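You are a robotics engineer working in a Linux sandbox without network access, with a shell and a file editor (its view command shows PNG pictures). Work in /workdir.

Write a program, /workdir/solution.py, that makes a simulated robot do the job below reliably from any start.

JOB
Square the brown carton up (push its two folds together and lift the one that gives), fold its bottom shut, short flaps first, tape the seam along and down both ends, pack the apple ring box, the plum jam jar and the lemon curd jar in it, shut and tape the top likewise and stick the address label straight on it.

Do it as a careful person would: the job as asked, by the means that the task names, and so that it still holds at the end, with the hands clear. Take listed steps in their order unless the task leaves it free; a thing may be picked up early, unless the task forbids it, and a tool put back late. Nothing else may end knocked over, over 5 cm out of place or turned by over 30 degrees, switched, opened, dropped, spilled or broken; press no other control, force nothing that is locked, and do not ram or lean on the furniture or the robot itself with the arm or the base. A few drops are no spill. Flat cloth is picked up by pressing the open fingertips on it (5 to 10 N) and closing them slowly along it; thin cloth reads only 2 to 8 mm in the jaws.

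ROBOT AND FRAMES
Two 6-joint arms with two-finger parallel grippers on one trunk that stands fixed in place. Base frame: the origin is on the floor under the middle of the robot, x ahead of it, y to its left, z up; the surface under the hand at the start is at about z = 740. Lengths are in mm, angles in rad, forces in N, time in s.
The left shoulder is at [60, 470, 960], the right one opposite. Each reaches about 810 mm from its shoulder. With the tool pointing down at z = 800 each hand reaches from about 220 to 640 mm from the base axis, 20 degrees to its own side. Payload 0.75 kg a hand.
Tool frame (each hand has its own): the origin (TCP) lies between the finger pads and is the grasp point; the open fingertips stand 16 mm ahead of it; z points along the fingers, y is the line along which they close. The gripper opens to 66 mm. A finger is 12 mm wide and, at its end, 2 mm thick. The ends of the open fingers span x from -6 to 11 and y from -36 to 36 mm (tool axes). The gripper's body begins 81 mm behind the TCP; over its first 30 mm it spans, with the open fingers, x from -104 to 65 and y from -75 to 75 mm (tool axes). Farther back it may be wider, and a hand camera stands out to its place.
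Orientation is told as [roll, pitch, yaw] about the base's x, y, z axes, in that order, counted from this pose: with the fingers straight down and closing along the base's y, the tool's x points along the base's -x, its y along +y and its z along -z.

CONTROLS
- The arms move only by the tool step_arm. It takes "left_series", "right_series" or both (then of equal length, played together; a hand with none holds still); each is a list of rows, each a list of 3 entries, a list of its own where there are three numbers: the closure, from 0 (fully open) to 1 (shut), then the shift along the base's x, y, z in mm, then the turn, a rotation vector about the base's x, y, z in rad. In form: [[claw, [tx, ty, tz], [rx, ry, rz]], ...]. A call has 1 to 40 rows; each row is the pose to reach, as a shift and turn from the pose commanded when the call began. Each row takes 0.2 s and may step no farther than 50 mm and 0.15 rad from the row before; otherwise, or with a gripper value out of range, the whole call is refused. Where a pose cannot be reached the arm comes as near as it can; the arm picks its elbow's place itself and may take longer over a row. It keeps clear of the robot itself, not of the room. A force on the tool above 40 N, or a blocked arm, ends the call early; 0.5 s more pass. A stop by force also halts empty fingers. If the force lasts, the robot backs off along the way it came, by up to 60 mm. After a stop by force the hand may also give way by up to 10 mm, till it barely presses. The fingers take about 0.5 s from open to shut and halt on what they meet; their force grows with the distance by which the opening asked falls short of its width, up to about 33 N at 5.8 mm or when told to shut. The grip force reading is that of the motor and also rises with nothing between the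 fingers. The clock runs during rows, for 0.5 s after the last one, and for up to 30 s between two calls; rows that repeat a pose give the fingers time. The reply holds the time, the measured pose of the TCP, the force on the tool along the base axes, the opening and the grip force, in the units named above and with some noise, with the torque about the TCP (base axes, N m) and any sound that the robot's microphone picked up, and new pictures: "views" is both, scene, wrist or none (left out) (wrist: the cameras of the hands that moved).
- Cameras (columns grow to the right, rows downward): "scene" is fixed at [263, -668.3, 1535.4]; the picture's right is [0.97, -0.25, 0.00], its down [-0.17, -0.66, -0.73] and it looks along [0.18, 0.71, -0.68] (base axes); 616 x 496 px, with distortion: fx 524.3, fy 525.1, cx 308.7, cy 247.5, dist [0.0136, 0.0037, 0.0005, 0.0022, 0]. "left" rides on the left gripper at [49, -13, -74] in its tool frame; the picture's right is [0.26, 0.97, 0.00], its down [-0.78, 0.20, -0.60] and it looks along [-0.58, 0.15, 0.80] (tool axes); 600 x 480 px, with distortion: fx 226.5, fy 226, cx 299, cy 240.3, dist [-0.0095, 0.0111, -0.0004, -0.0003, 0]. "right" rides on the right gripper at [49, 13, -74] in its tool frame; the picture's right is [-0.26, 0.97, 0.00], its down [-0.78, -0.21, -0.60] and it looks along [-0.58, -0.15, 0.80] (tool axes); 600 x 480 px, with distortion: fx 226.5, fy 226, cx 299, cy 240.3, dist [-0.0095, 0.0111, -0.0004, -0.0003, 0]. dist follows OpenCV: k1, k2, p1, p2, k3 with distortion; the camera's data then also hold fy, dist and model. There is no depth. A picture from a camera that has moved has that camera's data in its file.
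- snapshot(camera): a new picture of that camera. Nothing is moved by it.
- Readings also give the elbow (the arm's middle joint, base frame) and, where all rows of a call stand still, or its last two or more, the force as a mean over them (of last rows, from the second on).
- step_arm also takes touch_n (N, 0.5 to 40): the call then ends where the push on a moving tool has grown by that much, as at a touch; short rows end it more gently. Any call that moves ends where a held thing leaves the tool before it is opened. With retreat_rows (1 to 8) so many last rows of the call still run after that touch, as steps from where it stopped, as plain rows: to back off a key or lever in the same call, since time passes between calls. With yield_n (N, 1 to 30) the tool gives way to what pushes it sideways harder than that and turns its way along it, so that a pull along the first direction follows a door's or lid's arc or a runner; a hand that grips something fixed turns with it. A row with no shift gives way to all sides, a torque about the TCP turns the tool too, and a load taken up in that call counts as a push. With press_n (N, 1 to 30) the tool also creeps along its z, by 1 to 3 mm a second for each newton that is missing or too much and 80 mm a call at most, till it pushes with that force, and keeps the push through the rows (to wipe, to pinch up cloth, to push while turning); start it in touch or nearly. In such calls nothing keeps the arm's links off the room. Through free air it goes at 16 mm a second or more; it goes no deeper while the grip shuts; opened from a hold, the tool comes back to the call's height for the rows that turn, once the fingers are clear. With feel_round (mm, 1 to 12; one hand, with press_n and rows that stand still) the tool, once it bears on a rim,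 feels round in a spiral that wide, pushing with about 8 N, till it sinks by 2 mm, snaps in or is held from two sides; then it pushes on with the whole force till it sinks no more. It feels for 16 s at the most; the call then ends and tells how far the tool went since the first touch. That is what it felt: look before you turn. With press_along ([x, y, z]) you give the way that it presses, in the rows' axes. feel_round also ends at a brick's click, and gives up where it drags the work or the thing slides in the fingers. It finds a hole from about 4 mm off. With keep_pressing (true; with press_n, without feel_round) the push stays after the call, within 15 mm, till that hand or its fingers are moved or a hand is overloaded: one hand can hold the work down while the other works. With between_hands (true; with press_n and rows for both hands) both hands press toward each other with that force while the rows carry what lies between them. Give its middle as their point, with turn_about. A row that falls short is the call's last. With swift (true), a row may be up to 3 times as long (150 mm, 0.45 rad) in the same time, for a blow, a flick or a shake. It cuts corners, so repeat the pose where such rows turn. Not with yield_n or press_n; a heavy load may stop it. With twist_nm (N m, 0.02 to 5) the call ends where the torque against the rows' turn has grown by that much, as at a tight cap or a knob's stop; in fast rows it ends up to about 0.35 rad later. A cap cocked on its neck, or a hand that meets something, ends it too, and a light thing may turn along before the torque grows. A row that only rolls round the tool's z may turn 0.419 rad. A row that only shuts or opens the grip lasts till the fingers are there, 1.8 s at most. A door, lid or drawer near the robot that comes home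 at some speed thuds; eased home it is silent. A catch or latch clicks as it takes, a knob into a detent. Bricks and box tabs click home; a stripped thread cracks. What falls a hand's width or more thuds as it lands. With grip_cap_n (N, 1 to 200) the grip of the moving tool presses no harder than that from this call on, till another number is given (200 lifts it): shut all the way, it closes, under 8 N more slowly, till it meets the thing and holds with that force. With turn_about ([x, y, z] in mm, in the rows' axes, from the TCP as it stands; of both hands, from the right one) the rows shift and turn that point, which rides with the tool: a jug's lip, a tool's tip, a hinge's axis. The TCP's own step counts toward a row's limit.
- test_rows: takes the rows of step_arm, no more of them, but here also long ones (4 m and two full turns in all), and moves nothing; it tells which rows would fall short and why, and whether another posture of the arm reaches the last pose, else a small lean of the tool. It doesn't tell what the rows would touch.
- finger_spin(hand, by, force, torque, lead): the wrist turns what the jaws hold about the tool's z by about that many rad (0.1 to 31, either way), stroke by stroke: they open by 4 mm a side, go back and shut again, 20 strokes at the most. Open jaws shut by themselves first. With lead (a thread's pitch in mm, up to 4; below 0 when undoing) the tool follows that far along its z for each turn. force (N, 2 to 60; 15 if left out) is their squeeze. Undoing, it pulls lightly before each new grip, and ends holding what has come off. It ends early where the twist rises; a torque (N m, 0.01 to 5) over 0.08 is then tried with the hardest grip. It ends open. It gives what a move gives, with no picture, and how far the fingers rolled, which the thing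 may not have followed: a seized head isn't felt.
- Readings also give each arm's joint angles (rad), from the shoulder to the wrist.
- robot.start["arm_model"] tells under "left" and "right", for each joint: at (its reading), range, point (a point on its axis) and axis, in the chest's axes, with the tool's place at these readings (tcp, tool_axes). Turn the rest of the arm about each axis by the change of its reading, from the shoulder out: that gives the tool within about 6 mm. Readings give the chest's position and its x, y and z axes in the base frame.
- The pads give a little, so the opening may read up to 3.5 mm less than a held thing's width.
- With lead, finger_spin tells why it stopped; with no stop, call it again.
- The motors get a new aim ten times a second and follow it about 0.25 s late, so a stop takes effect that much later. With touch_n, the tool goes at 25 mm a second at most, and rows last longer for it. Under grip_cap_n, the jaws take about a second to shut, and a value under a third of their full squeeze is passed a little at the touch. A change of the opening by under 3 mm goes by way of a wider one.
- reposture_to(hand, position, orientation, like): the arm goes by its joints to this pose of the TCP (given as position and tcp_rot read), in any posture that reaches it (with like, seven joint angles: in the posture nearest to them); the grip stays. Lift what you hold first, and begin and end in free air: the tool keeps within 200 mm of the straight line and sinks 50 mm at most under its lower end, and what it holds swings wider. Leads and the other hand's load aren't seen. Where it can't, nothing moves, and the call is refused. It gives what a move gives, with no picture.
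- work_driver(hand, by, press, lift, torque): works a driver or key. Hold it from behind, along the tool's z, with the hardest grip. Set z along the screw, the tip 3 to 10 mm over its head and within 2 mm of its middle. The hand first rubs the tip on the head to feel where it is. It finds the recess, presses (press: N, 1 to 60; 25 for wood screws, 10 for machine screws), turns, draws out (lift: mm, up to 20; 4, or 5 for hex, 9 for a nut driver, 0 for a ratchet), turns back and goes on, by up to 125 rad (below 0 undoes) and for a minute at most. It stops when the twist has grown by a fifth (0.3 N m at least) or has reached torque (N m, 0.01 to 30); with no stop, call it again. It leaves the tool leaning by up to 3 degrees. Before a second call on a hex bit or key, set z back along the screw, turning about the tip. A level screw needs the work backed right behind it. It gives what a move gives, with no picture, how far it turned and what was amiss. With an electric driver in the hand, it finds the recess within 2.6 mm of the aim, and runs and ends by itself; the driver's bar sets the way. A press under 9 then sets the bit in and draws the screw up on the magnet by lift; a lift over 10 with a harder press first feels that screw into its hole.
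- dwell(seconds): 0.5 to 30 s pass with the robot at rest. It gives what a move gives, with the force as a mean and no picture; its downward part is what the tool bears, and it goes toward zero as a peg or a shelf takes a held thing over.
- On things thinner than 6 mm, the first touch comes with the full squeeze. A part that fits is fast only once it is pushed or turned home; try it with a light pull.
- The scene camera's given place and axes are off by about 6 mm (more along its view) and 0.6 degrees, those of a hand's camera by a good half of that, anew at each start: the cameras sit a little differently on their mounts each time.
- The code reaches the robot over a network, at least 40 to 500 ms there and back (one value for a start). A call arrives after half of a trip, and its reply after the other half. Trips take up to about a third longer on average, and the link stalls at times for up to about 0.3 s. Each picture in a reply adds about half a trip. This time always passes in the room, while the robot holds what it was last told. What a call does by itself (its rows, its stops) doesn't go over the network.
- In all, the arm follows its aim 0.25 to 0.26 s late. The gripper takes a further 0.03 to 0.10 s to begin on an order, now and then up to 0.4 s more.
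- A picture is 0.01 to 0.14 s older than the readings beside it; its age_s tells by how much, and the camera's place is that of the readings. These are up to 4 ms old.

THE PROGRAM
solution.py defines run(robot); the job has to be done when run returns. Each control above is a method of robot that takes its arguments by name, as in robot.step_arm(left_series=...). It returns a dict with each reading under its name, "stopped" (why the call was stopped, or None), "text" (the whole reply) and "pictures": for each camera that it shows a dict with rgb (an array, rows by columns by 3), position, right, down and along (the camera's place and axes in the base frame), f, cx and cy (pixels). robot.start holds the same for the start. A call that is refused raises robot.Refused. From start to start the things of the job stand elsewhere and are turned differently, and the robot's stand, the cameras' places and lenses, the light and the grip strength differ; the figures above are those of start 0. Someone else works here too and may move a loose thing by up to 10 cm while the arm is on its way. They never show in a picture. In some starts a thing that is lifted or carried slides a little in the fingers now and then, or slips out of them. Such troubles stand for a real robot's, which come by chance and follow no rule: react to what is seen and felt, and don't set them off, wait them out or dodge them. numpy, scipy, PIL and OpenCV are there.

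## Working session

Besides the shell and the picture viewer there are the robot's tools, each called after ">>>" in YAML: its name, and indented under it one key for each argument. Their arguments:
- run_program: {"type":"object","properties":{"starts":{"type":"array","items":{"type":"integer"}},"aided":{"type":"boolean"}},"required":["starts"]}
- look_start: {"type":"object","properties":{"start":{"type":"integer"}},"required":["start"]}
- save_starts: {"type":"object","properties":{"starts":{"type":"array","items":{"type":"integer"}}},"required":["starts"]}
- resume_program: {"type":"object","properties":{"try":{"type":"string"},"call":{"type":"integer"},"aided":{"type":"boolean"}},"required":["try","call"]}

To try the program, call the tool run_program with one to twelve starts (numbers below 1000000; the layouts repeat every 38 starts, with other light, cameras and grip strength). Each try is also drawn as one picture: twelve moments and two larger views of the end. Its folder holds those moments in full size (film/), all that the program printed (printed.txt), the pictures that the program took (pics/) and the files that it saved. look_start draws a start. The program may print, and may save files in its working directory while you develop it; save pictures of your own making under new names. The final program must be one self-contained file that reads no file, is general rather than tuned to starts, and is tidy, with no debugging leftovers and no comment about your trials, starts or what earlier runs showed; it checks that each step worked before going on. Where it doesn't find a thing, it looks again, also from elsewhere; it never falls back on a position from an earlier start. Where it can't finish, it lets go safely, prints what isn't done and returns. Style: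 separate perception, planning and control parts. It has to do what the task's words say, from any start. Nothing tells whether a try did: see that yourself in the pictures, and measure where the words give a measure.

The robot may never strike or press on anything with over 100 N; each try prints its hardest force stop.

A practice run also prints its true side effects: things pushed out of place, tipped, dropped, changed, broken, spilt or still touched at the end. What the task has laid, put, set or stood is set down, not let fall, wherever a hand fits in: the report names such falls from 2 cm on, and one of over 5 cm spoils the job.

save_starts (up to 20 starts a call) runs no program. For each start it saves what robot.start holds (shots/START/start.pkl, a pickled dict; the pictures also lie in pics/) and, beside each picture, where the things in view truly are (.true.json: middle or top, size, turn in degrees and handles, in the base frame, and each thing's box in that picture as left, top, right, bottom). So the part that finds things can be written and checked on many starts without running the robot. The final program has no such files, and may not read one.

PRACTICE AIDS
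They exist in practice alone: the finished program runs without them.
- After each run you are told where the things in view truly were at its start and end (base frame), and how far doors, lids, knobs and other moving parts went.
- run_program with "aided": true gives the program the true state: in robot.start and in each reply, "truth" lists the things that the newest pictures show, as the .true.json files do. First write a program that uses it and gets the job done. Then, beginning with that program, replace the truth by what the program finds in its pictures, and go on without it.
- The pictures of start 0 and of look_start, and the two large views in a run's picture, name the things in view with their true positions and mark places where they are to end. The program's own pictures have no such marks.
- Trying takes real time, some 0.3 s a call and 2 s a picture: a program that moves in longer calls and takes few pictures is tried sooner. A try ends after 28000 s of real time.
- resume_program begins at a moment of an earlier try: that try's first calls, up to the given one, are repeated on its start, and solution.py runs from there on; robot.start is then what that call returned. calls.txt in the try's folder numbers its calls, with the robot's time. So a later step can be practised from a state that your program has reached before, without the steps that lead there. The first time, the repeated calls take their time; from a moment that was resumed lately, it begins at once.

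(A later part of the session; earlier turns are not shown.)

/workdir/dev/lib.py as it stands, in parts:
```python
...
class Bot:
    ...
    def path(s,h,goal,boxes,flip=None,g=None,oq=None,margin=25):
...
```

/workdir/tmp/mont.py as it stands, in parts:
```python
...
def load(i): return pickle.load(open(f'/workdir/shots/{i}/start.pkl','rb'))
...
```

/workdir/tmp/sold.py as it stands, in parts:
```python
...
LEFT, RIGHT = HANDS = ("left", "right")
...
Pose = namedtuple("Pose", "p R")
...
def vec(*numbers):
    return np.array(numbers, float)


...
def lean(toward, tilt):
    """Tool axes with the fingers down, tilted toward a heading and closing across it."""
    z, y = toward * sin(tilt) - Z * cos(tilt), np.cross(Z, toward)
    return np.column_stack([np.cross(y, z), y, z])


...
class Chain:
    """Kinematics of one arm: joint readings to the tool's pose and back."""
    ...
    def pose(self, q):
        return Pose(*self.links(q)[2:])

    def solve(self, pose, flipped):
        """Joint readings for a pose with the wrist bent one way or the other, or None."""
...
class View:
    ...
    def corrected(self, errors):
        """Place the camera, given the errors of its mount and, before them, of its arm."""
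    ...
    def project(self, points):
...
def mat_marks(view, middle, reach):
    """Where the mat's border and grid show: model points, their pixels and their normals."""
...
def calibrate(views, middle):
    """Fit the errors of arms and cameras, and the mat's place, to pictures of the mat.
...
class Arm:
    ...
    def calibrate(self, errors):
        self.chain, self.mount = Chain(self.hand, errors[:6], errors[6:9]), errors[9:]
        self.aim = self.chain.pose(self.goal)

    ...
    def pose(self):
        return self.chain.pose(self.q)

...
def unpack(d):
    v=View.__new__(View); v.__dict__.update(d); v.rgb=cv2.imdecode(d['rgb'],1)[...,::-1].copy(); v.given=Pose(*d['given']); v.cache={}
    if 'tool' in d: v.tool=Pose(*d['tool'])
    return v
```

>>> run_program:
  starts: [0,1,6,7,20,21,23,34]
  aided: true

```text
start 0: the program ran to its end; ended at 160 s after 48 calls; force stops 0; side effects: none; picture: runs/056_start0/film.png
truly, at the start (base frame, mm): brown carton middle [465.0, -14.0, 744.0], turned -89.0 degrees; apple ring box middle [408.0, 199.0, 771.0], turned 111.0 degrees; brown carton inside top [422.0, -15.0, 825.0], turned -89.0 degrees; plum jam jar middle [296.0, 109.0, 775.0], turned 28.0 degrees; lemon curd jar middle [309.0, 197.0, 775.0], turned 20.0 degrees; address label middle [569.0, 248.0, 815.0], turned -124.0 degrees; brown carton left bottom flap middle [379.0, 9.0, 750.0], turned to 0.0 degrees (shut 90.0, open 0.0); brown carton front bottom flap middle [376.0, -16.0, 744.0], turned to 0.0 degrees (shut 90.0, open 0.0); brown carton back bottom flap middle [379.0, -176.0, 753.0], turned to 0.0 degrees (shut 90.0, open 0.0); brown carton left wall middle [464.0, 11.0, 750.0], turned to 2.0 degrees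 (shut 90.0, open 0.0); brown carton right bottom flap middle [383.0, -201.0, 747.0], turned to -0.0 degrees (shut 90.0, open 0.0); brown carton back wall middle [467.0, -174.0, 753.0], turned to 178.0 degrees (shut 90.0, open 0.0); brown carton right wall middle [468.0, -199.0, 747.0], turned to 2.0 degrees (shut 90.0, open 0.0); brown carton left top flap middle [549.0, 13.0, 750.0], turned to 0.0 degrees (shut 90.0, open 0.0); brown carton front top flap middle [553.0, -12.0, 744.0], turned to 0.0 degrees (shut 90.0, open 0.0); brown carton back top flap middle [556.0, -172.0, 753.0], turned to 0.0 degrees (shut 90.0, open 0.0)
truly, at the end (base frame, mm): brown carton middle [465.0, -14.0, 744.0], turned -89.0 degrees; apple ring box middle [408.0, 199.0, 771.0], turned 111.0 degrees; brown carton inside top [422.0, -15.0, 825.0], turned -89.0 degrees; plum jam jar middle [296.0, 109.0, 775.0], turned 28.0 degrees; lemon curd jar middle [309.0, 197.0, 775.0], turned 20.0 degrees; address label middle [569.0, 248.0, 815.0], turned -124.0 degrees; blue tape gun middle [487.0, -477.0, 769.0], turned 19.0 degrees; brown carton left bottom flap middle [379.0, 9.0, 750.0], turned to 0.0 degrees (shut 90.0, open 0.0); brown carton left wall middle [464.0, 11.0, 750.0], turned to 2.0 degrees (shut 90.0, open 0.0); brown carton front bottom flap middle [376.0, -16.0, 744.0], turned to 0.0 degrees (shut 90.0, open 0.0); label feeder middle [590.0, 233.0, 777.0], turned -124.0 degrees; brown carton left top flap middle [549.0, 13.0, 750.0], turned to 0.0 degrees (shut 90.0, open 0.0); brown carton right bottom flap middle [383.0, -201.0, 747.0], turned to -0.0 degrees (shut 90.0, open 0.0); brown carton right wall middle [468.0, -199.0, 747.0], turned to 2.0 degrees (shut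 90.0, open 0.0); brown carton back bottom flap middle [379.0, -176.0, 753.0], turned to 0.0 degrees (shut 90.0, open 0.0); brown carton front top flap middle [553.0, -12.0, 744.0], turned to 0.0 degrees (shut 90.0, open 0.0)
truly, parts that move: brown carton left bottom flap turns from 90 (shut) to 0 (open) degrees: 0 at the start, 0 to 0 on the way, 0 at the end; brown carton front bottom flap turns from 90 (shut) to 0 (open) degrees: 0 at the start, 0 to 0 on the way, 0 at the end; brown carton back bottom flap turns from 90 (shut) to 0 (open) degrees: 0 at the start, 0 to 0 on the way, 0 at the end; brown carton left wall turns from 90 (shut) to 0 (open) degrees: 2 at the start, 2 to 2 on the way, 2 at the end; brown carton right bottom flap turns from 90 (shut) to 0 (open) degrees: -0 at the start, -0 to -0 on the way, -0 at the end; brown carton back wall turns from 90 (shut) to 0 (open) degrees: 178 at the start, 178 to 178 on the way, 178 at the end; brown carton right wall turns from 90 (shut) to 0 (open) degrees: 2 at the start, 2 to 2 on the way, 2 at the end; brown carton left top flap turns from 90 (shut) to 0 (open) degrees: 0 at the start, 0 to 0 on the way, 0 at the end

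start 1: the program crashed; ended at 83 s after 30 calls; force stops 0; side effects: none; picture: runs/056_start1/film.png
truly, at the start (base frame, mm): brown carton middle [386.0, -99.0, 744.0], turned -94.0 degrees; apple ring box middle [561.0, 125.0, 771.0], turned 14.0 degrees; brown carton inside top [344.0, -97.0, 825.0], turned -94.0 degrees; plum jam jar middle [293.0, 258.0, 775.0], turned 118.0 degrees; lemon curd jar middle [355.0, 160.0, 775.0], turned -49.0 degrees; address label middle [497.0, 257.0, 815.0], turned -89.0 degrees; brown carton left bottom flap middle [303.0, -69.0, 750.0], turned to 0.0 degrees (shut 90.0, open 0.0); brown carton front bottom flap middle [297.0, -94.0, 744.0], turned to 0.0 degrees (shut 90.0, open 0.0); brown carton left wall middle [387.0, -74.0, 750.0], turned to 2.0 degrees (shut 90.0, open 0.0); brown carton back bottom flap middle [287.0, -253.0, 753.0], turned to 0.0 degrees (shut 90.0, open 0.0); brown carton left top flap middle [472.0, -79.0, 750.0], turned to 0.0 degrees (shut 90.0, open 0.0); brown carton front top flap middle [475.0, -105.0, 744.0], turned to 0.0 degrees (shut 90.0, open 0.0); brown carton back wall middle [376.0, -259.0, 753.0], turned to 178.0 degrees (shut 90.0, open 0.0); brown carton right bottom flap middle [289.0, -278.0, 747.0], turned to -0.0 degrees (shut 90.0, open 0.0); label feeder middle [523.0, 258.0, 777.0], turned -89.0 degrees; brown carton right wall middle [374.0, -284.0, 747.0], turned to 2.0 degrees (shut 90.0, open 0.0)
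truly, at the end (base frame, mm): brown carton middle [386.0, -99.0, 744.0], turned -94.0 degrees; apple ring box middle [561.0, 125.0, 771.0], turned 14.0 degrees; brown carton inside top [344.0, -97.0, 825.0], turned -94.0 degrees; plum jam jar middle [293.0, 258.0, 775.0], turned 118.0 degrees; lemon curd jar middle [355.0, 160.0, 775.0], turned -49.0 degrees; address label middle [497.0, 257.0, 815.0], turned -89.0 degrees; brown carton right bottom flap middle [289.0, -278.0, 747.0], turned to -0.0 degrees (shut 90.0, open 0.0); brown carton back bottom flap middle [287.0, -253.0, 753.0], turned to 0.0 degrees (shut 90.0, open 0.0); brown carton right wall middle [374.0, -284.0, 747.0], turned to 2.0 degrees (shut 90.0, open 0.0); brown carton back wall middle [376.0, -259.0, 753.0], turned to 178.0 degrees (shut 90.0, open 0.0); brown carton right top flap middle [459.0, -289.0, 747.0], turned to -0.0 degrees (shut 90.0, open 0.0); brown carton back top flap middle [464.0, -264.0, 753.0], turned to 0.0 degrees (shut 90.0, open 0.0); blue tape gun middle [459.0, -487.0, 769.0], turned -1.0 degrees; brown carton front bottom flap middle [297.0, -94.0, 744.0], turned to 0.0 degrees (shut 90.0, open 0.0); brown carton left bottom flap middle [303.0, -69.0, 750.0], turned to 0.0 degrees (shut 90.0, open 0.0); brown carton left wall middle [387.0, -74.0, 750.0], turned to 2.0 degrees (shut 90.0, open 0.0)
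truly, parts that move: brown carton left bottom flap turns from 90 (shut) to 0 (open) degrees: 0 at the start, 0 to 0 on the way, 0 at the end; brown carton front bottom flap turns from 90 (shut) to 0 (open) degrees: 0 at the start, 0 to 0 on the way, 0 at the end; brown carton left wall turns from 90 (shut) to 0 (open) degrees: 2 at the start, 2 to 2 on the way, 2 at the end; brown carton back bottom flap turns from 90 (shut) to 0 (open) degrees: 0 at the start, 0 to 0 on the way, 0 at the end; brown carton left top flap turns from 90 (shut) to 0 (open) degrees: 0 at the start, 0 to 0 on the way, 0 at the end; brown carton front top flap turns from 90 (shut) to 0 (open) degrees: 0 at the start, 0 to 0 on the way, 0 at the end; brown carton back wall turns from 90 (shut) to 0 (open) degrees: 178 at the start, 178 to 178 on the way, 178 at the end; brown carton right bottom flap turns from 90 (shut) to 0 (open) degrees: -0 at the start, -0 to -0 on the way, -0 at the end
Traceback (most recent call last):
  File "solution.py", line 827, in run
    b.travel(a,p,room,False,0); keep(b.snapshot(a.hand),'cal' if k<6 else 'test'); log(np.degrees(q).round(),a.miss(),r.o['time'])
    ~~~~~~~~^^^^^^^^^^^^^^^^^^
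  File "solution.py", line 747, in travel
    self.swing(arm, pending, closure)
    ~~~~~~~~~~^^^^^^^^^^^^^^^^^^^^^^^
  File "solution.py", line 765, in swing
    self.play({arm.hand: goals[1:]}, {arm.hand: ZERO}, {arm.hand: closure}, 1)
    ~~~~~~~~~^^^^^^^^^^^^^^^^^^^^^^^^^^^^^^^^^^^^^^^^^^^^^^^^^^^^^^^^^^^^^^^^^
  File "solution.py", line 709, in play
    self.send(dict(zip(rows, zip(*steps[i:i + 40]))))
    ~~~~~~~~~^^^^^^^^^^^^^^^^^^^^^^^^^^^^^^^^^^^^^^^^
  File "solution.py", line 717, in send
    self.take(self.robot.step_arm(**series))
              ~~~~~~~~~~~~~~~~~~~^^^^^^^^^^
  File "solution.py", line 802, in call
    try: o=f(**a)
           ~^^^^^
Refused: row 1 steps farther than a row can; nothing moved

start 6: the program crashed; ended at 89 s after 33 calls; force stops 0; side effects: none; picture: runs/056_start6/film.png
truly, at the start (base frame, mm): apple ring box middle [543.0, 11.0, 772.0], turned -41.0 degrees; brown carton inside top [303.0, -190.0, 825.0], turned -73.0 degrees; plum jam jar middle [342.0, 42.0, 775.0], turned 159.0 degrees; lemon curd jar middle [334.0, 175.0, 775.0], turned 177.0 degrees; address label middle [472.0, 146.0, 815.0], turned -92.0 degrees; brown carton left wall middle [336.0, -154.0, 750.0], turned to 2.0 degrees (shut 90.0, open 0.0); brown carton left bottom flap middle [255.0, -179.0, 750.0], turned to 0.0 degrees (shut 90.0, open 0.0); brown carton front bottom flap middle [259.0, -204.0, 744.0], turned to 0.0 degrees (shut 90.0, open 0.0); brown carton left top flap middle [417.0, -129.0, 750.0], turned to 0.0 degrees (shut 90.0, open 0.0); brown carton front top flap middle [429.0, -152.0, 744.0], turned to 0.0 degrees (shut 90.0, open 0.0); brown carton back wall middle [391.0, -331.0, 753.0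], turned to 178.0 degrees (shut 90.0, open 0.0); brown carton back bottom flap middle [306.0, -357.0, 753.0], turned to 0.0 degrees (shut 90.0, open 0.0); brown carton back top flap middle [475.0, -305.0, 753.0], turned to 0.0 degrees (shut 90.0, open 0.0); brown carton right wall middle [398.0, -355.0, 747.0], turned to 2.0 degrees (shut 90.0, open 0.0); brown carton right bottom flap middle [317.0, -379.0, 747.0], turned to -0.0 degrees (shut 90.0, open 0.0); brown carton right top flap middle [479.0, -330.0, 747.0], turned to -0.0 degrees (shut 90.0, open 0.0)
truly, at the end (base frame, mm): brown carton middle [344.0, -178.0, 744.0], turned -73.0 degrees; apple ring box middle [543.0, 11.0, 772.0], turned -41.0 degrees; brown carton inside top [303.0, -190.0, 825.0], turned -73.0 degrees; plum jam jar middle [342.0, 42.0, 775.0], turned 159.0 degrees; lemon curd jar middle [334.0, 175.0, 775.0], turned 177.0 degrees; address label middle [472.0, 146.0, 815.0], turned -92.0 degrees; brown carton back bottom flap middle [306.0, -357.0, 753.0], turned to 0.0 degrees (shut 90.0, open 0.0); brown carton right bottom flap middle [317.0, -379.0, 747.0], turned to -0.0 degrees (shut 90.0, open 0.0); brown carton front bottom flap middle [259.0, -204.0, 744.0], turned to 0.0 degrees (shut 90.0, open 0.0); brown carton back wall middle [391.0, -331.0, 753.0], turned to 178.0 degrees (shut 90.0, open 0.0); brown carton left bottom flap middle [255.0, -179.0, 750.0], turned to 0.0 degrees (shut 90.0, open 0.0); brown carton right wall middle [398.0, -355.0, 747.0], turned to 2.0 degrees (shut 90.0, open 0.0); label feeder middle [498.0, 145.0, 777.0], turned -92.0 degrees; brown carton left wall middle [336.0, -154.0, 750.0], turned to 2.0 degrees (shut 90.0, open 0.0); brown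 carton back top flap middle [475.0, -305.0, 753.0], turned to 0.0 degrees (shut 90.0, open 0.0); brown carton right top flap middle [479.0, -330.0, 747.0], turned to -0.0 degrees (shut 90.0, open 0.0)
truly, parts that move: brown carton left wall turns from 90 (shut) to 0 (open) degrees: 2 at the start, 2 to 2 on the way, 2 at the end; brown carton left bottom flap turns from 90 (shut) to 0 (open) degrees: 0 at the start, 0 to 0 on the way, 0 at the end; brown carton front bottom flap turns from 90 (shut) to 0 (open) degrees: 0 at the start, 0 to 0 on the way, 0 at the end; brown carton left top flap turns from 90 (shut) to 0 (open) degrees: 0 at the start, 0 to 0 on the way, 0 at the end; brown carton front top flap turns from 90 (shut) to 0 (open) degrees: 0 at the start, 0 to 0 on the way, 0 at the end; brown carton back wall turns from 90 (shut) to 0 (open) degrees: 178 at the start, 178 to 178 on the way, 178 at the end; brown carton back bottom flap turns from 90 (shut) to 0 (open) degrees: 0 at the start, 0 to 0 on the way, 0 at the end; brown carton back top flap turns from 90 (shut) to 0 (open) degrees: 0 at the start, 0 to 0 on the way, 0 at the end
Traceback (most recent call last):
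  File "solution.py", line 827, in run
    b.travel(a,p,room,False,0); keep(b.snapshot(a.hand),'cal' if k<6 else 'test'); log(np.degrees(q).round(),a.miss(),r.o['time'])
    ~~~~~~~~^^^^^^^^^^^^^^^^^^
  File "solution.py", line 750, in travel
    raise Stopped(f"the {arm.hand} arm did not follow its route")
<run_path>.Stopped: the right arm did not follow its route

start 7: the program ran to its end; ended at 110 s after 45 calls; force stops 0; side effects: none; picture: runs/056_start7/film.png
truly, at the start (base frame, mm): brown carton middle [403.0, -236.0, 744.0], turned -76.0 degrees; apple ring box middle [372.0, -45.0, 771.0], turned -176.0 degrees; brown carton inside top [362.0, -246.0, 825.0], turned -76.0 degrees; plum jam jar middle [436.0, 156.0, 775.0], turned -167.0 degrees; lemon curd jar middle [328.0, 61.0, 775.0], turned 164.0 degrees; address label middle [554.0, 100.0, 815.0], turned -87.0 degrees; label feeder middle [580.0, 102.0, 777.0], turned -87.0 degrees; brown carton left bottom flap middle [314.0, -232.0, 750.0], turned to 0.0 degrees (shut 90.0, open 0.0); brown carton front bottom flap middle [317.0, -257.0, 744.0], turned to 0.0 degrees (shut 90.0, open 0.0); brown carton left wall middle [397.0, -211.0, 750.0], turned to 2.0 degrees (shut 90.0, open 0.0); brown carton left top flap middle [479.0, -191.0, 750.0], turned to 0.0 degrees (shut 90.0, open 0.0); brown carton back bottom flap middle [355.0, -412.0, 753.0], turned to 0.0 degrees (shut 90.0, open 0.0); brown carton back wall middle [441.0, -391.0, 753.0], turned to 178.0 degrees (shut 90.0, open 0.0); brown carton right bottom flap middle [364.0, -436.0, 747.0], turned to -0.0 degrees (shut 90.0, open 0.0); brown carton front top flap middle [489.0, -215.0, 744.0], turned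 to 0.0 degrees (shut 90.0, open 0.0); brown carton right wall middle [447.0, -416.0, 747.0], turned to 2.0 degrees (shut 90.0, open 0.0)
truly, at the end (base frame, mm): brown carton middle [403.0, -236.0, 744.0], turned -76.0 degrees; apple ring box middle [372.0, -45.0, 771.0], turned -176.0 degrees; brown carton inside top [362.0, -246.0, 825.0], turned -76.0 degrees; plum jam jar middle [436.0, 156.0, 775.0], turned -167.0 degrees; lemon curd jar middle [328.0, 61.0, 775.0], turned 164.0 degrees; address label middle [554.0, 100.0, 815.0], turned -87.0 degrees; blue tape gun middle [539.0, -616.0, 769.0], turned 5.0 degrees; brown carton right bottom flap middle [364.0, -436.0, 747.0], turned to -0.0 degrees (shut 90.0, open 0.0); brown carton back bottom flap middle [355.0, -412.0, 753.0], turned to 0.0 degrees (shut 90.0, open 0.0); brown carton right wall middle [447.0, -416.0, 747.0], turned to 2.0 degrees (shut 90.0, open 0.0); brown carton back wall middle [441.0, -391.0, 753.0], turned to 178.0 degrees (shut 90.0, open 0.0); label feeder middle [580.0, 102.0, 777.0], turned -87.0 degrees; brown carton right top flap middle [529.0, -395.0, 747.0], turned to -0.0 degrees (shut 90.0, open 0.0); brown carton back top flap middle [527.0, -370.0, 753.0], turned to 0.0 degrees (shut 90.0, open 0.0); brown carton left wall middle [397.0, -211.0, 750.0], turned to 2.0 degrees (shut 90.0, open 0.0); brown carton left top flap middle [479.0, -191.0, 750.0], turned to 0.0 degrees (shut 90.0, open 0.0)
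truly, parts that move: brown carton left bottom flap turns from 90 (shut) to 0 (open) degrees: 0 at the start, 0 to 0 on the way, 0 at the end; brown carton front bottom flap turns from 90 (shut) to 0 (open) degrees: 0 at the start, 0 to 0 on the way, 0 at the end; brown carton left wall turns from 90 (shut) to 0 (open) degrees: 2 at the start, 2 to 2 on the way, 2 at the end; brown carton left top flap turns from 90 (shut) to 0 (open) degrees: 0 at the start, 0 to 0 on the way, 0 at the end; brown carton back bottom flap turns from 90 (shut) to 0 (open) degrees: 0 at the start, 0 to 0 on the way, 0 at the end; brown carton back wall turns from 90 (shut) to 0 (open) degrees: 178 at the start, 178 to 178 on the way, 178 at the end; brown carton right bottom flap turns from 90 (shut) to 0 (open) degrees: -0 at the start, -0 to -0 on the way, -0 at the end; brown carton front top flap turns from 90 (shut) to 0 (open) degrees: 0 at the start, 0 to 0 on the way, 0 at the end

start 20: the program crashed; ended at 105 s after 38 calls; force stops 0; side effects: none; picture: runs/056_start20/film.png
truly, at the start (base frame, mm): brown carton middle [453.0, -125.0, 744.0], turned -107.0 degrees; apple ring box middle [419.0, 73.0, 771.0], turned -3.0 degrees; brown carton inside top [413.0, -113.0, 826.0], turned -107.0 degrees; plum jam jar middle [427.0, 154.0, 775.0], turned -1.0 degrees; lemon curd jar middle [329.0, 145.0, 775.0], turned -91.0 degrees; address label middle [556.0, 169.0, 815.0], turned -83.0 degrees; label feeder middle [581.0, 172.0, 777.0], turned -83.0 degrees; brown carton left bottom flap middle [379.0, -77.0, 750.0], turned to 0.0 degrees (shut 90.0, open 0.0); brown carton front bottom flap middle [368.0, -100.0, 744.0], turned to 0.0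 degrees (shut 90.0, open 0.0); brown carton left wall middle [460.0, -101.0, 750.0], turned to 2.0 degrees (shut 90.0, open 0.0); brown carton back bottom flap middle [322.0, -253.0, 753.0], turned to 0.0 degrees (shut 90.0, open 0.0); brown carton right bottom flap middle [319.0, -278.0, 747.0], turned to -0.0 degrees (shut 90.0, open 0.0); brown carton back wall middle [407.0, -278.0, 753.0], turned to 178.0 degrees (shut 90.0, open 0.0); brown carton left top flap middle [542.0, -125.0, 750.0], turned to 0.0 degrees (shut 90.0, open 0.0); brown carton right wall middle [400.0, -303.0, 747.0], turned to 2.0 degrees (shut 90.0, open 0.0); brown carton front top flap middle [538.0, -150.0, 744.0], turned to -0.0 degrees (shut 90.0, open 0.0)
truly, at the end (base frame, mm): brown carton middle [453.0, -125.0, 744.0], turned -107.0 degrees; apple ring box middle [419.0, 73.0, 771.0], turned -3.0 degrees; brown carton inside top [413.0, -113.0, 826.0], turned -107.0 degrees; plum jam jar middle [427.0, 154.0, 775.0], turned -1.0 degrees; lemon curd jar middle [329.0, 145.0, 775.0], turned -91.0 degrees; address label middle [556.0, 169.0, 815.0], turned -83.0 degrees; brown carton right bottom flap middle [319.0, -278.0, 747.0], turned to -0.0 degrees (shut 90.0, open 0.0); brown carton back bottom flap middle [322.0, -253.0, 753.0], turned to 0.0 degrees (shut 90.0, open 0.0); brown carton right wall middle [400.0, -303.0, 747.0], turned to 2.0 degrees (shut 90.0, open 0.0); brown carton back wall middle [407.0, -278.0, 753.0], turned to 178.0 degrees (shut 90.0, open 0.0); blue tape gun middle [416.0, -528.0, 769.0], turned 23.0 degrees; brown carton left bottom flap middle [379.0, -77.0, 750.0], turned to 0.0 degrees (shut 90.0, open 0.0); brown carton right top flap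 middle [482.0, -327.0, 747.0], turned to -0.0 degrees (shut 90.0, open 0.0); brown carton front bottom flap middle [368.0, -100.0, 744.0], turned to 0.0 degrees (shut 90.0, open 0.0); brown carton back top flap middle [493.0, -304.0, 753.0], turned to 0.0 degrees (shut 90.0, open 0.0); brown carton left wall middle [460.0, -101.0, 750.0], turned to 2.0 degrees (shut 90.0, open 0.0)
truly, parts that move: brown carton left bottom flap turns from 90 (shut) to 0 (open) degrees: 0 at the start, 0 to 0 on the way, 0 at the end; brown carton front bottom flap turns from 90 (shut) to 0 (open) degrees: 0 at the start, 0 to 0 on the way, 0 at the end; brown carton left wall turns from 90 (shut) to 0 (open) degrees: 2 at the start, 2 to 2 on the way, 2 at the end; brown carton back bottom flap turns from 90 (shut) to 0 (open) degrees: 0 at the start, 0 to 0 on the way, 0 at the end; brown carton right bottom flap turns from 90 (shut) to 0 (open) degrees: -0 at the start, -0 to -0 on the way, -0 at the end; brown carton back wall turns from 90 (shut) to 0 (open) degrees: 178 at the start, 178 to 178 on the way, 178 at the end; brown carton left top flap turns from 90 (shut) to 0 (open) degrees: 0 at the start, 0 to 0 on the way, 0 at the end; brown carton right wall turns from 90 (shut) to 0 (open) degrees: 2 at the start, 2 to 2 on the way, 2 at the end
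Traceback (most recent call last):
  File "solution.py", line 827, in run
    b.travel(a,p,room,False,0); keep(b.snapshot(a.hand),'cal' if k<6 else 'test'); log(np.degrees(q).round(),a.miss(),r.o['time'])
    ~~~~~~~~^^^^^^^^^^^^^^^^^^
  File "solution.py", line 747, in travel
    self.swing(arm, pending, closure)
    ~~~~~~~~~~^^^^^^^^^^^^^^^^^^^^^^^
  File "solution.py", line 765, in swing
    self.play({arm.hand: goals[1:]}, {arm.hand: ZERO}, {arm.hand: closure}, 1)
    ~~~~~~~~~^^^^^^^^^^^^^^^^^^^^^^^^^^^^^^^^^^^^^^^^^^^^^^^^^^^^^^^^^^^^^^^^^
  File "solution.py", line 709, in play
    self.send(dict(zip(rows, zip(*steps[i:i + 40]))))
    ~~~~~~~~~^^^^^^^^^^^^^^^^^^^^^^^^^^^^^^^^^^^^^^^^
  File "solution.py", line 717, in send
    self.take(self.robot.step_arm(**series))
              ~~~~~~~~~~~~~~~~~~~^^^^^^^^^^
  File "solution.py", line 802, in call
    try: o=f(**a)
           ~^^^^^
Refused: row 1 steps farther than a row can; nothing moved

start 21: the program ran to its end; ended at 116 s after 45 calls; force stops 0; side effects: none; picture: runs/056_start21/film.png
truly, at the start (base frame, mm): brown carton middle [417.0, -70.0, 744.0], turned -91.0 degrees; apple ring box middle [512.0, 133.0, 771.0], turned 178.0 degrees; brown carton inside top [375.0, -69.0, 825.0], turned -91.0 degrees; plum jam jar middle [339.0, 157.0, 775.0], turned 158.0 degrees; lemon curd jar middle [360.0, 254.0, 775.0], turned 26.0 degrees; address label middle [473.0, 246.0, 815.0], turned -83.0 degrees; brown carton left bottom flap middle [333.0, -44.0, 750.0], turned to 0.0 degrees (shut 90.0, open 0.0); brown carton front bottom flap middle [328.0, -69.0, 744.0], turned to 0.0 degrees (shut 90.0, open 0.0); brown carton left wall middle [418.0, -45.0, 750.0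], turned to 2.0 degrees (shut 90.0, open 0.0); brown carton back bottom flap middle [327.0, -229.0, 753.0], turned to 0.0 degrees (shut 90.0, open 0.0); label feeder middle [499.0, 249.0, 777.0], turned -83.0 degrees; brown carton left top flap middle [502.0, -45.0, 750.0], turned to 0.0 degrees (shut 90.0, open 0.0); brown carton back wall middle [416.0, -230.0, 753.0], turned to 178.0 degrees (shut 90.0, open 0.0); brown carton front top flap middle [506.0, -70.0, 744.0], turned to 0.0 degrees (shut 90.0, open 0.0); brown carton back top flap middle [505.0, -230.0, 753.0], turned to 0.0 degrees (shut 90.0, open 0.0)
truly, at the end (base frame, mm): brown carton middle [417.0, -70.0, 744.0], turned -91.0 degrees; apple ring box middle [512.0, 133.0, 771.0], turned 178.0 degrees; brown carton inside top [375.0, -69.0, 825.0], turned -91.0 degrees; plum jam jar middle [339.0, 157.0, 775.0], turned 158.0 degrees; lemon curd jar middle [360.0, 254.0, 775.0], turned 26.0 degrees; address label middle [473.0, 246.0, 815.0], turned -83.0 degrees; blue tape gun middle [454.0, -507.0, 769.0], turned -1.0 degrees; label feeder middle [499.0, 249.0, 777.0], turned -83.0 degrees; brown carton right wall middle [416.0, -255.0, 747.0], turned to 2.0 degrees (shut 90.0, open 0.0); brown carton left bottom flap middle [333.0, -44.0, 750.0], turned to 0.0 degrees (shut 90.0, open 0.0); brown carton back wall middle [416.0, -230.0, 753.0], turned to 178.0 degrees (shut 90.0, open 0.0); brown carton right top flap middle [501.0, -255.0, 747.0], turned to -0.0 degrees (shut 90.0, open 0.0); brown carton left wall middle [418.0, -45.0, 750.0], turned to 2.0 degrees (shut 90.0, open 0.0); brown carton back bottom flap middle [327.0, -229.0, 753.0], turned to 0.0 degrees (shut 90.0, open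 0.0); brown carton back top flap middle [505.0, -230.0, 753.0], turned to 0.0 degrees (shut 90.0, open 0.0); brown carton front bottom flap middle [328.0, -69.0, 744.0], turned to 0.0 degrees (shut 90.0, open 0.0)
truly, parts that move: brown carton left bottom flap turns from 90 (shut) to 0 (open) degrees: 0 at the start, 0 to 0 on the way, 0 at the end; brown carton front bottom flap turns from 90 (shut) to 0 (open) degrees: 0 at the start, 0 to 0 on the way, 0 at the end; brown carton left wall turns from 90 (shut) to 0 (open) degrees: 2 at the start, 2 to 2 on the way, 2 at the end; brown carton back bottom flap turns from 90 (shut) to 0 (open) degrees: 0 at the start, 0 to 0 on the way, 0 at the end; brown carton left top flap turns from 90 (shut) to 0 (open) degrees: 0 at the start, 0 to 0 on the way, 0 at the end; brown carton back wall turns from 90 (shut) to 0 (open) degrees: 178 at the start, 178 to 178 on the way, 178 at the end; brown carton front top flap turns from 90 (shut) to 0 (open) degrees: 0 at the start, 0 to 0 on the way, 0 at the end; brown carton back top flap turns from 90 (shut) to 0 (open) degrees: 0 at the start, 0 to 0 on the way, 0 at the end

start 23: the program ran to its end; ended at 117 s after 45 calls; force stops 0; side effects: none; picture: runs/056_start23/film.png
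truly, at the start (base frame, mm): apple ring box middle [599.0, -63.0, 772.0], turned 172.0 degrees; brown carton inside top [480.0, -217.0, 825.0], turned -90.0 degrees; plum jam jar middle [540.0, 155.0, 775.0], turned -87.0 degrees; lemon curd jar middle [399.0, 158.0, 775.0], turned -88.0 degrees; address label middle [632.0, 88.0, 815.0], turned -90.0 degrees; brown carton left bottom flap middle [437.0, -192.0, 750.0], turned to 0.0 degrees (shut 90.0, open 0.0); brown carton front bottom flap middle [433.0, -217.0, 744.0], turned to 0.0 degrees (shut 90.0, open 0.0); brown carton left wall middle [522.0, -192.0, 750.0], turned to 2.0 degrees (shut 90.0, open 0.0); brown carton back bottom flap middle [433.0, -377.0, 753.0], turned to 0.0 degrees (shut 90.0, open 0.0); brown carton right bottom flap middle [437.0, -402.0, 747.0], turned to -0.0 degrees (shut 90.0, open 0.0); brown carton left top flap middle [607.0, -192.0, 750.0], turned to 0.0 degrees (shut 90.0, open 0.0); brown carton back wall middle [522.0, -377.0, 753.0], turned to 178.0 degrees (shut 90.0, open 0.0); brown carton front top flap middle [611.0, -217.0, 744.0], turned to 0.0 degrees (shut 90.0, open 0.0); brown carton right wall middle [522.0, -402.0, 747.0], turned to 2.0 degrees (shut 90.0, open 0.0)
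truly, at the end (base frame, mm): brown carton middle [522.0, -217.0, 744.0], turned -90.0 degrees; apple ring box middle [599.0, -63.0, 772.0], turned 172.0 degrees; brown carton inside top [480.0, -217.0, 825.0], turned -90.0 degrees; plum jam jar middle [540.0, 155.0, 775.0], turned -87.0 degrees; lemon curd jar middle [399.0, 158.0, 775.0], turned -88.0 degrees; address label middle [632.0, 88.0, 815.0], turned -90.0 degrees; blue tape gun middle [551.0, -608.0, 769.0], turned 10.0 degrees; brown carton right wall middle [522.0, -402.0, 747.0], turned to 2.0 degrees (shut 90.0, open 0.0); label feeder middle [658.0, 88.0, 777.0], turned -90.0 degrees; brown carton right bottom flap middle [437.0, -402.0, 747.0], turned to -0.0 degrees (shut 90.0, open 0.0); brown carton back wall middle [522.0, -377.0, 753.0], turned to 178.0 degrees (shut 90.0, open 0.0); brown carton back bottom flap middle [433.0, -377.0, 753.0], turned to 0.0 degrees (shut 90.0, open 0.0); brown carton right top flap middle [607.0, -402.0, 747.0], turned to -0.0 degrees (shut 90.0, open 0.0); brown carton back top flap middle [611.0, -377.0, 753.0], turned to 0.0 degrees (shut 90.0, open 0.0); brown carton left bottom flap middle [437.0, -192.0, 750.0], turned to 0.0 degrees (shut 90.0, open 0.0); brown carton left wall middle [522.0, -192.0, 750.0], turned to 2.0 degrees (shut 90.0, open 0.0)
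truly, parts that move: brown carton left bottom flap turns from 90 (shut) to 0 (open) degrees: 0 at the start, 0 to 0 on the way, 0 at the end; brown carton front bottom flap turns from 90 (shut) to 0 (open) degrees: 0 at the start, 0 to 0 on the way, 0 at the end; brown carton left wall turns from 90 (shut) to 0 (open) degrees: 2 at the start, 2 to 2 on the way, 2 at the end; brown carton back bottom flap turns from 90 (shut) to 0 (open) degrees: 0 at the start, 0 to 0 on the way, 0 at the end; brown carton right bottom flap turns from 90 (shut) to 0 (open) degrees: -0 at the start, -0 to -0 on the way, -0 at the end; brown carton left top flap turns from 90 (shut) to 0 (open) degrees: 0 at the start, 0 to 0 on the way, 0 at the end; brown carton back wall turns from 90 (shut) to 0 (open) degrees: 178 at the start, 178 to 178 on the way, 178 at the end; brown carton front top flap turns from 90 (shut) to 0 (open) degrees: 0 at the start, 0 to 0 on the way, 0 at the end

start 34: the program ran to its end; ended at 129 s after 46 calls; force stops 0; side effects: none; picture: runs/056_start34/film.png
truly, at the start (base frame, mm): brown carton middle [427.0, -73.0, 744.0], turned -76.0 degrees; apple ring box middle [631.0, 118.0, 771.0], turned -1.0 degrees; brown carton inside top [386.0, -83.0, 825.0], turned -76.0 degrees; plum jam jar middle [429.0, 223.0, 775.0], turned 39.0 degrees; lemon curd jar middle [324.0, 212.0, 775.0], turned -67.0 degrees; address label middle [564.0, 233.0, 815.0], turned -94.0 degrees; brown carton left bottom flap middle [338.0, -69.0, 750.0], turned to 0.0 degrees (shut 90.0, open 0.0); brown carton front bottom flap middle [341.0, -94.0, 744.0], turned to 0.0 degrees (shut 90.0, open 0.0); label feeder middle [590.0, 231.0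, 777.0], turned -94.0 degrees; brown carton left wall middle [421.0, -48.0, 750.0], turned to 2.0 degrees (shut 90.0, open 0.0); brown carton back bottom flap middle [379.0, -249.0, 753.0], turned to 0.0 degrees (shut 90.0, open 0.0); brown carton left top flap middle [503.0, -28.0, 750.0], turned to 0.0 degrees (shut 90.0, open 0.0); brown carton back wall middle [465.0, -228.0, 753.0], turned to 178.0 degrees (shut 90.0, open 0.0); brown carton front top flap middle [513.0, -51.0, 744.0], turned to 0.0 degrees (shut 90.0, open 0.0); brown carton back top flap middle [552.0, -207.0, 753.0], turned to 0.0 degrees (shut 90.0, open 0.0)
truly, at the end (base frame, mm): brown carton middle [427.0, -73.0, 744.0], turned -76.0 degrees; apple ring box middle [631.0, 118.0, 771.0], turned -1.0 degrees; brown carton inside top [386.0, -83.0, 825.0], turned -76.0 degrees; plum jam jar middle [429.0, 223.0, 775.0], turned 39.0 degrees; lemon curd jar middle [324.0, 212.0, 775.0], turned -67.0 degrees; address label middle [564.0, 233.0, 815.0], turned -94.0 degrees; blue tape gun middle [496.0, -482.0, 769.0], turned 15.0 degrees; label feeder middle [590.0, 231.0, 777.0], turned -94.0 degrees; brown carton left top flap middle [503.0, -28.0, 750.0], turned to 0.0 degrees (shut 90.0, open 0.0); brown carton right wall middle [471.0, -252.0, 747.0], turned to 2.0 degrees (shut 90.0, open 0.0); brown carton back bottom flap middle [379.0, -249.0, 753.0], turned to 0.0 degrees (shut 90.0, open 0.0); brown carton left wall middle [421.0, -48.0, 750.0], turned to 2.0 degrees (shut 90.0, open 0.0); brown carton back wall middle [465.0, -228.0, 753.0], turned to 178.0 degrees (shut 90.0, open 0.0); brown carton front top flap middle [513.0, -51.0, 744.0], turned to 0.0 degrees (shut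 90.0, open 0.0); brown carton right top flap middle [554.0, -232.0, 747.0], turned to -0.0 degrees (shut 90.0, open 0.0); brown carton left bottom flap middle [338.0, -69.0, 750.0], turned to 0.0 degrees (shut 90.0, open 0.0)
truly, parts that move: brown carton left bottom flap turns from 90 (shut) to 0 (open) degrees: 0 at the start, 0 to 0 on the way, 0 at the end; brown carton front bottom flap turns from 90 (shut) to 0 (open) degrees: 0 at the start, 0 to 0 on the way, 0 at the end; brown carton left wall turns from 90 (shut) to 0 (open) degrees: 2 at the start, 2 to 2 on the way, 2 at the end; brown carton back bottom flap turns from 90 (shut) to 0 (open) degrees: 0 at the start, 0 to 0 on the way, 0 at the end; brown carton left top flap turns from 90 (shut) to 0 (open) degrees: 0 at the start, 0 to 0 on the way, 0 at the end; brown carton back wall turns from 90 (shut) to 0 (open) degrees: 178 at the start, 178 to 178 on the way, 178 at the end; brown carton front top flap turns from 90 (shut) to 0 (open) degrees: 0 at the start, 0 to 0 on the way, 0 at the end; brown carton back top flap turns from 90 (shut) to 0 (open) degrees: 0 at the start, 0 to 0 on the way, 0 at the end
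```

```bash
cd /workdir; ls -l --time-style=full-iso runs/056*/log.txt runs/056*/solution.py | awk '{print $7}' | cut -c1-8 | tr '\n' ' '; mkdir -p data/c; for d in runs/056*; do cp $d/views.pkl data/c/${d##*start}.pkl; done; cat runs/056_start7/log.txt
cat > tmp/tc.py <<'E'
import sys; sys.path[:0]=['/workdir/tmp']
from sold import *
for s in (0,1,6,7,20,21,23,34):
    out,T,mat=pickle.load(open(f'data/c/{s}.pkl','rb')); V=[(t,unpack(d)) for t,d in out]; t0=time.time()
    use=[v for t,v in V if t in('cal','scene','rest')]; E,c,n=calibrate(use,mat); t1=time.time()-t0
    print(s,'%.1fs'%t1,c[:2],n)
    E2,c2,n2=calibrate([v for t,v in V if t!='start'],mat)
    for h in HANDS:
        e=E[h]; r=[]
        for t,v in V:
            if t=='test' and v.name==h: v.corrected(e); P,uv,a=mat_marks(v,c,3); m=((v.project(P+c)-uv)*a).sum(1); r.append('%d:%.2f'%(len(m),np.median(abs(m)) if len(m) else 9))
        P=Pose(vec(400,-60 if h==LEFT else -160,850),lean(Y*Chain(h).sign,35)); q=Chain(h).solve(P,False)
        d=(Chain(h,e[:6],e[6:9]).pose(q).p-c)-(Chain(h,E2[h][:6],E2[h][6:9]).pose(q).p-c2)
        print('   ',h[0],np.degrees(e[:6]),e[6:12],np.degrees(e[12:]),*r,'d',d)
    pickle.dump((E2,c2),open(f'data/c/{s}_cal.pkl','wb'))
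E
python3 tmp/tc.py
```

```text
21:08:21 21:04:59 21:07:05 21:04:56 21:06:48 21:03:55 21:07:04 21:03:55 21:07:04 21:03:57 21:07:53 21:04:59 21:07:16 21:04:59 21:06:54 21:03:55 mat [ 452. -296.    0.]
rest [-31.  -1.  91.   9.  83.  58.]
left 32
[58. 39. 53. 14. 51. 56.] [-0.7  0.   0.9] 9.2
[ 73.  56.  36. -24.  52. 138.] [ 0.7  0.7 -1. ] 12.8
[  56.   60.   23.   14.   60. -100.] [-0.1  1.5  6.1] 21.0
[  78.   53.   47.  -43.   46. -151.] [0.4 1.3 8.3] 26.2
[  70.   29.   81.  -35.   25. -104.] [-0.7  1.4  7.5] 29.0
[  51.   36.   66.   31.   39. -167.] [-1.3  0.3  1.5] 32.6
[60. 46. 37.  7. 63. 34.] [0.2 0.8 0.9] 39.8
[57. 34. 65. 19. 41. 73.] [-0.3  2.3  6.5] 43.5
rest [ 61.  15.  75. -19.  78. -27.]
right 538
[-15.  10.  92.  34.  88.  70.] [1.2 1.2 2.5] 52.8
   txt #25 right hand out of reach, approached as far as the arm can: row 11 (row 11: the arm would meet the robot's body; short by 12.0 mm and 0.052 rad)
   txt #26 right hand out of reach, approached as far as the arm can: row 1 (row 1: the arm would meet the robot's body; short by 14.0 mm and 0.052 rad)
[-27. -62. 167.  54.  55.  99.] [ -6.4   0.6 -11.2] 57.0
[ -10.  -20.  145.   50.   42. -167.] [-0.4  0.4  1.5] 67.1
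[  87.  -36.  156.  -57.   64. -104.] [ 1.3 -0.4 -2.1] 72.5
[ 66.  20. 100. -40.  81.  24.] [ 0.4 -1.2 -3.9] 77.5
[  29.   50.   28.   -6.  118. -152.] [ 0.  -0.4 -5.5] 84.6
[-12.  -4. 107.  32.  79.  36.] [ 1.6 -2.  -2.1] 95.1
[  39.   -5.   99.  -15.   77. -108.] [ 0.1 -0.6 -3.6] 105.8
rest [ -9.  -9. 103. -15.  74. -95.]
0 5.6s [ 444.4 -146.9] [241, 127, 150, 237, 168, 210, 111, 160, 100, 227, 246, 214, 254, 220, 232, 266]
    l [ 0.2 -0.1  0.2 -0.5 -2.3  2.6] [-3.   1.1  0.7 -2.2 -0.8  2.7] [-0.2  0.4 -0. ] 180:0.18 194:0.13 d [ 0.1 -0.2 -0.1]
    r [-0.7  0.2 -0.2  2.1  0.2 -3.3] [ 2.5 -0.7  1.7 -2.1 -1.4 -1.6] [-0.2  0.1 -0. ] 274:0.18 210:0.14 d [-0.  -0.  -0.1]
1 4.2s [ 389.  -147.2] [223, 195, 262, 0, 61, 206, 270, 209, 238, 225]
    l [ 0.6  0.1  0.2 -1.4  1.6  1.9] [ 5.3  0.   2.7  4.2 -0.  -2.8] [-0.2  0.2 -0.1] 156:0.22 280:0.36 d [ 0.  -0.1  1. ]
    r [ 0.1 -0.1  0.3 -0.2 -1.3  1.4] [-5.3 -0.2  1.3  1.7  2.7 -2.8] [ 0.1  0.1 -0. ] d [-0.1  0.  -0. ]
6 3.6s [ 389.1 -247.3] [46, 255, 191, 181, 179, 132, 125, 201, 177, 211, 180]
    l [-0.6  0.   0.3  1.7 -0.1  0.4] [-1.5  1.2  2.   0.4  0.4 -1.9] [ 0.1  0.1 -0. ] 148:0.24 247:0.17 d [ 0.1 -0.  -0. ]
    r [-0.8  0.3 -0.1  2.8  0.9  0.2] [ 1.6 -1.3  1.9 -5.2 -1.1  1.2] [ 0.2 -0.3 -0. ] d [0. 0. 0.]
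7 4.8s [ 447.6 -297.8] [7, 184, 176, 118, 184, 185, 189, 179, 72, 250, 155, 224, 148, 90, 207, 224]
    l [ 0.7  0.3 -0.1 -2.1 -2.1 -0.1] [ 1.2 -1.4  1.5 -0.3 -0.4  1.2] [ 0.1 -0.1  0. ] 188:0.16 213:0.24 d [0.1 0.5 0.3]
    r [ 0.7 -0.2 -0.2 -2.6 -1.1 -0.2] [-0.7  2.3 -2.4 -5.4  1.   4.1] [ 0.1 -0.4 -0. ] 215:0.29 232:0.16 d [ 0.3  0.3 -0.2]
20 4.4s [ 389.7 -195.3] [177, 186, 165, 125, 195, 177, 209, 227, 203, 211, 160, 136, 246]
    l [ 0.8 -0.1  0.3 -2.3  0.6 -2.6] [ 1.3  0.5 -0.3 -6.   2.4  8.6] [-0.2 -0.1  0. ] 164:0.22 262:0.10 d [ 0.1 -0.  -0.1]
    r [-0.9 -0.  -0.1  3.  -0.   2.2] [-1.3 -0.6  1.8  2.5  1.2 -6.8] [ 0.2 -0.1  0. ] d [-0. -0.  0.]
21 5.2s [ 442.1 -144.1] [216, 157, 222, 92, 231, 175, 69, 182, 188, 131, 166, 227, 245, 164, 218, 221]
    l [ 0.8  0.3 -0.5 -3.3  1.1  2.3] [ 1.  -0.5 -0.2 -2.1 -1.   3. ] [-0.2 -0.4 -0. ] 165:0.20 179:0.22 d [-0.   0.1  0.1]
    r [ 0.3  0.1 -0.3 -0.5 -0.2  1.9] [-1.4  2.5 -0.9 -5.7 -2.7 -4.3] [ 0.  -0.1  0.1] 203:0.25 168:0.15 d [-0.   0.2  0. ]
23 5.0s [ 538.9 -297.8] [41, 177, 131, 137, 79, 165, 135, 131, 172, 193, 146, 167, 156, 56, 207, 160]
    l [-0.2  0.3 -0.3  0.3  1.5  1.1] [ 0.9  1.3  1.9  1.4  1.8 -2.7] [ 0.  -0.1 -0.1] 162:0.12 148:0.13 d [-0.2  0.  -0. ]
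    r [ 0.2 -0.1 -0.2 -0.6  1.5 -2.8] [-0.3 -0.5 -2.6 -1.5  0.7  2.6] [ 0.1 -0.2 -0.1] 196:0.18 146:0.18 d [-0.1 -0.1  0.1]
34 5.6s [ 496.4 -146.9] [234, 220, 236, 263, 259, 2, 216, 238, 188, 207, 185, 194, 202, 176, 234, 254]
    l [-0.   0.3 -0.2 -0.2 -2.7 -1.6] [-4.3 -1.5  1.   4.2  2.3 -4. ] [ 0.  -0.1 -0. ] 215:0.19 223:0.16 d [0.1 0.2 0.1]
    r [-0.1 -0.  -0.   0.5 -0.2 -0.8] [ 4.6 -0.3  0.4  6.3  4.  -5.4] [ 0.2  0.  -0.1] 181:0.14 203:0.12 d [-0.  0. -0.]
```

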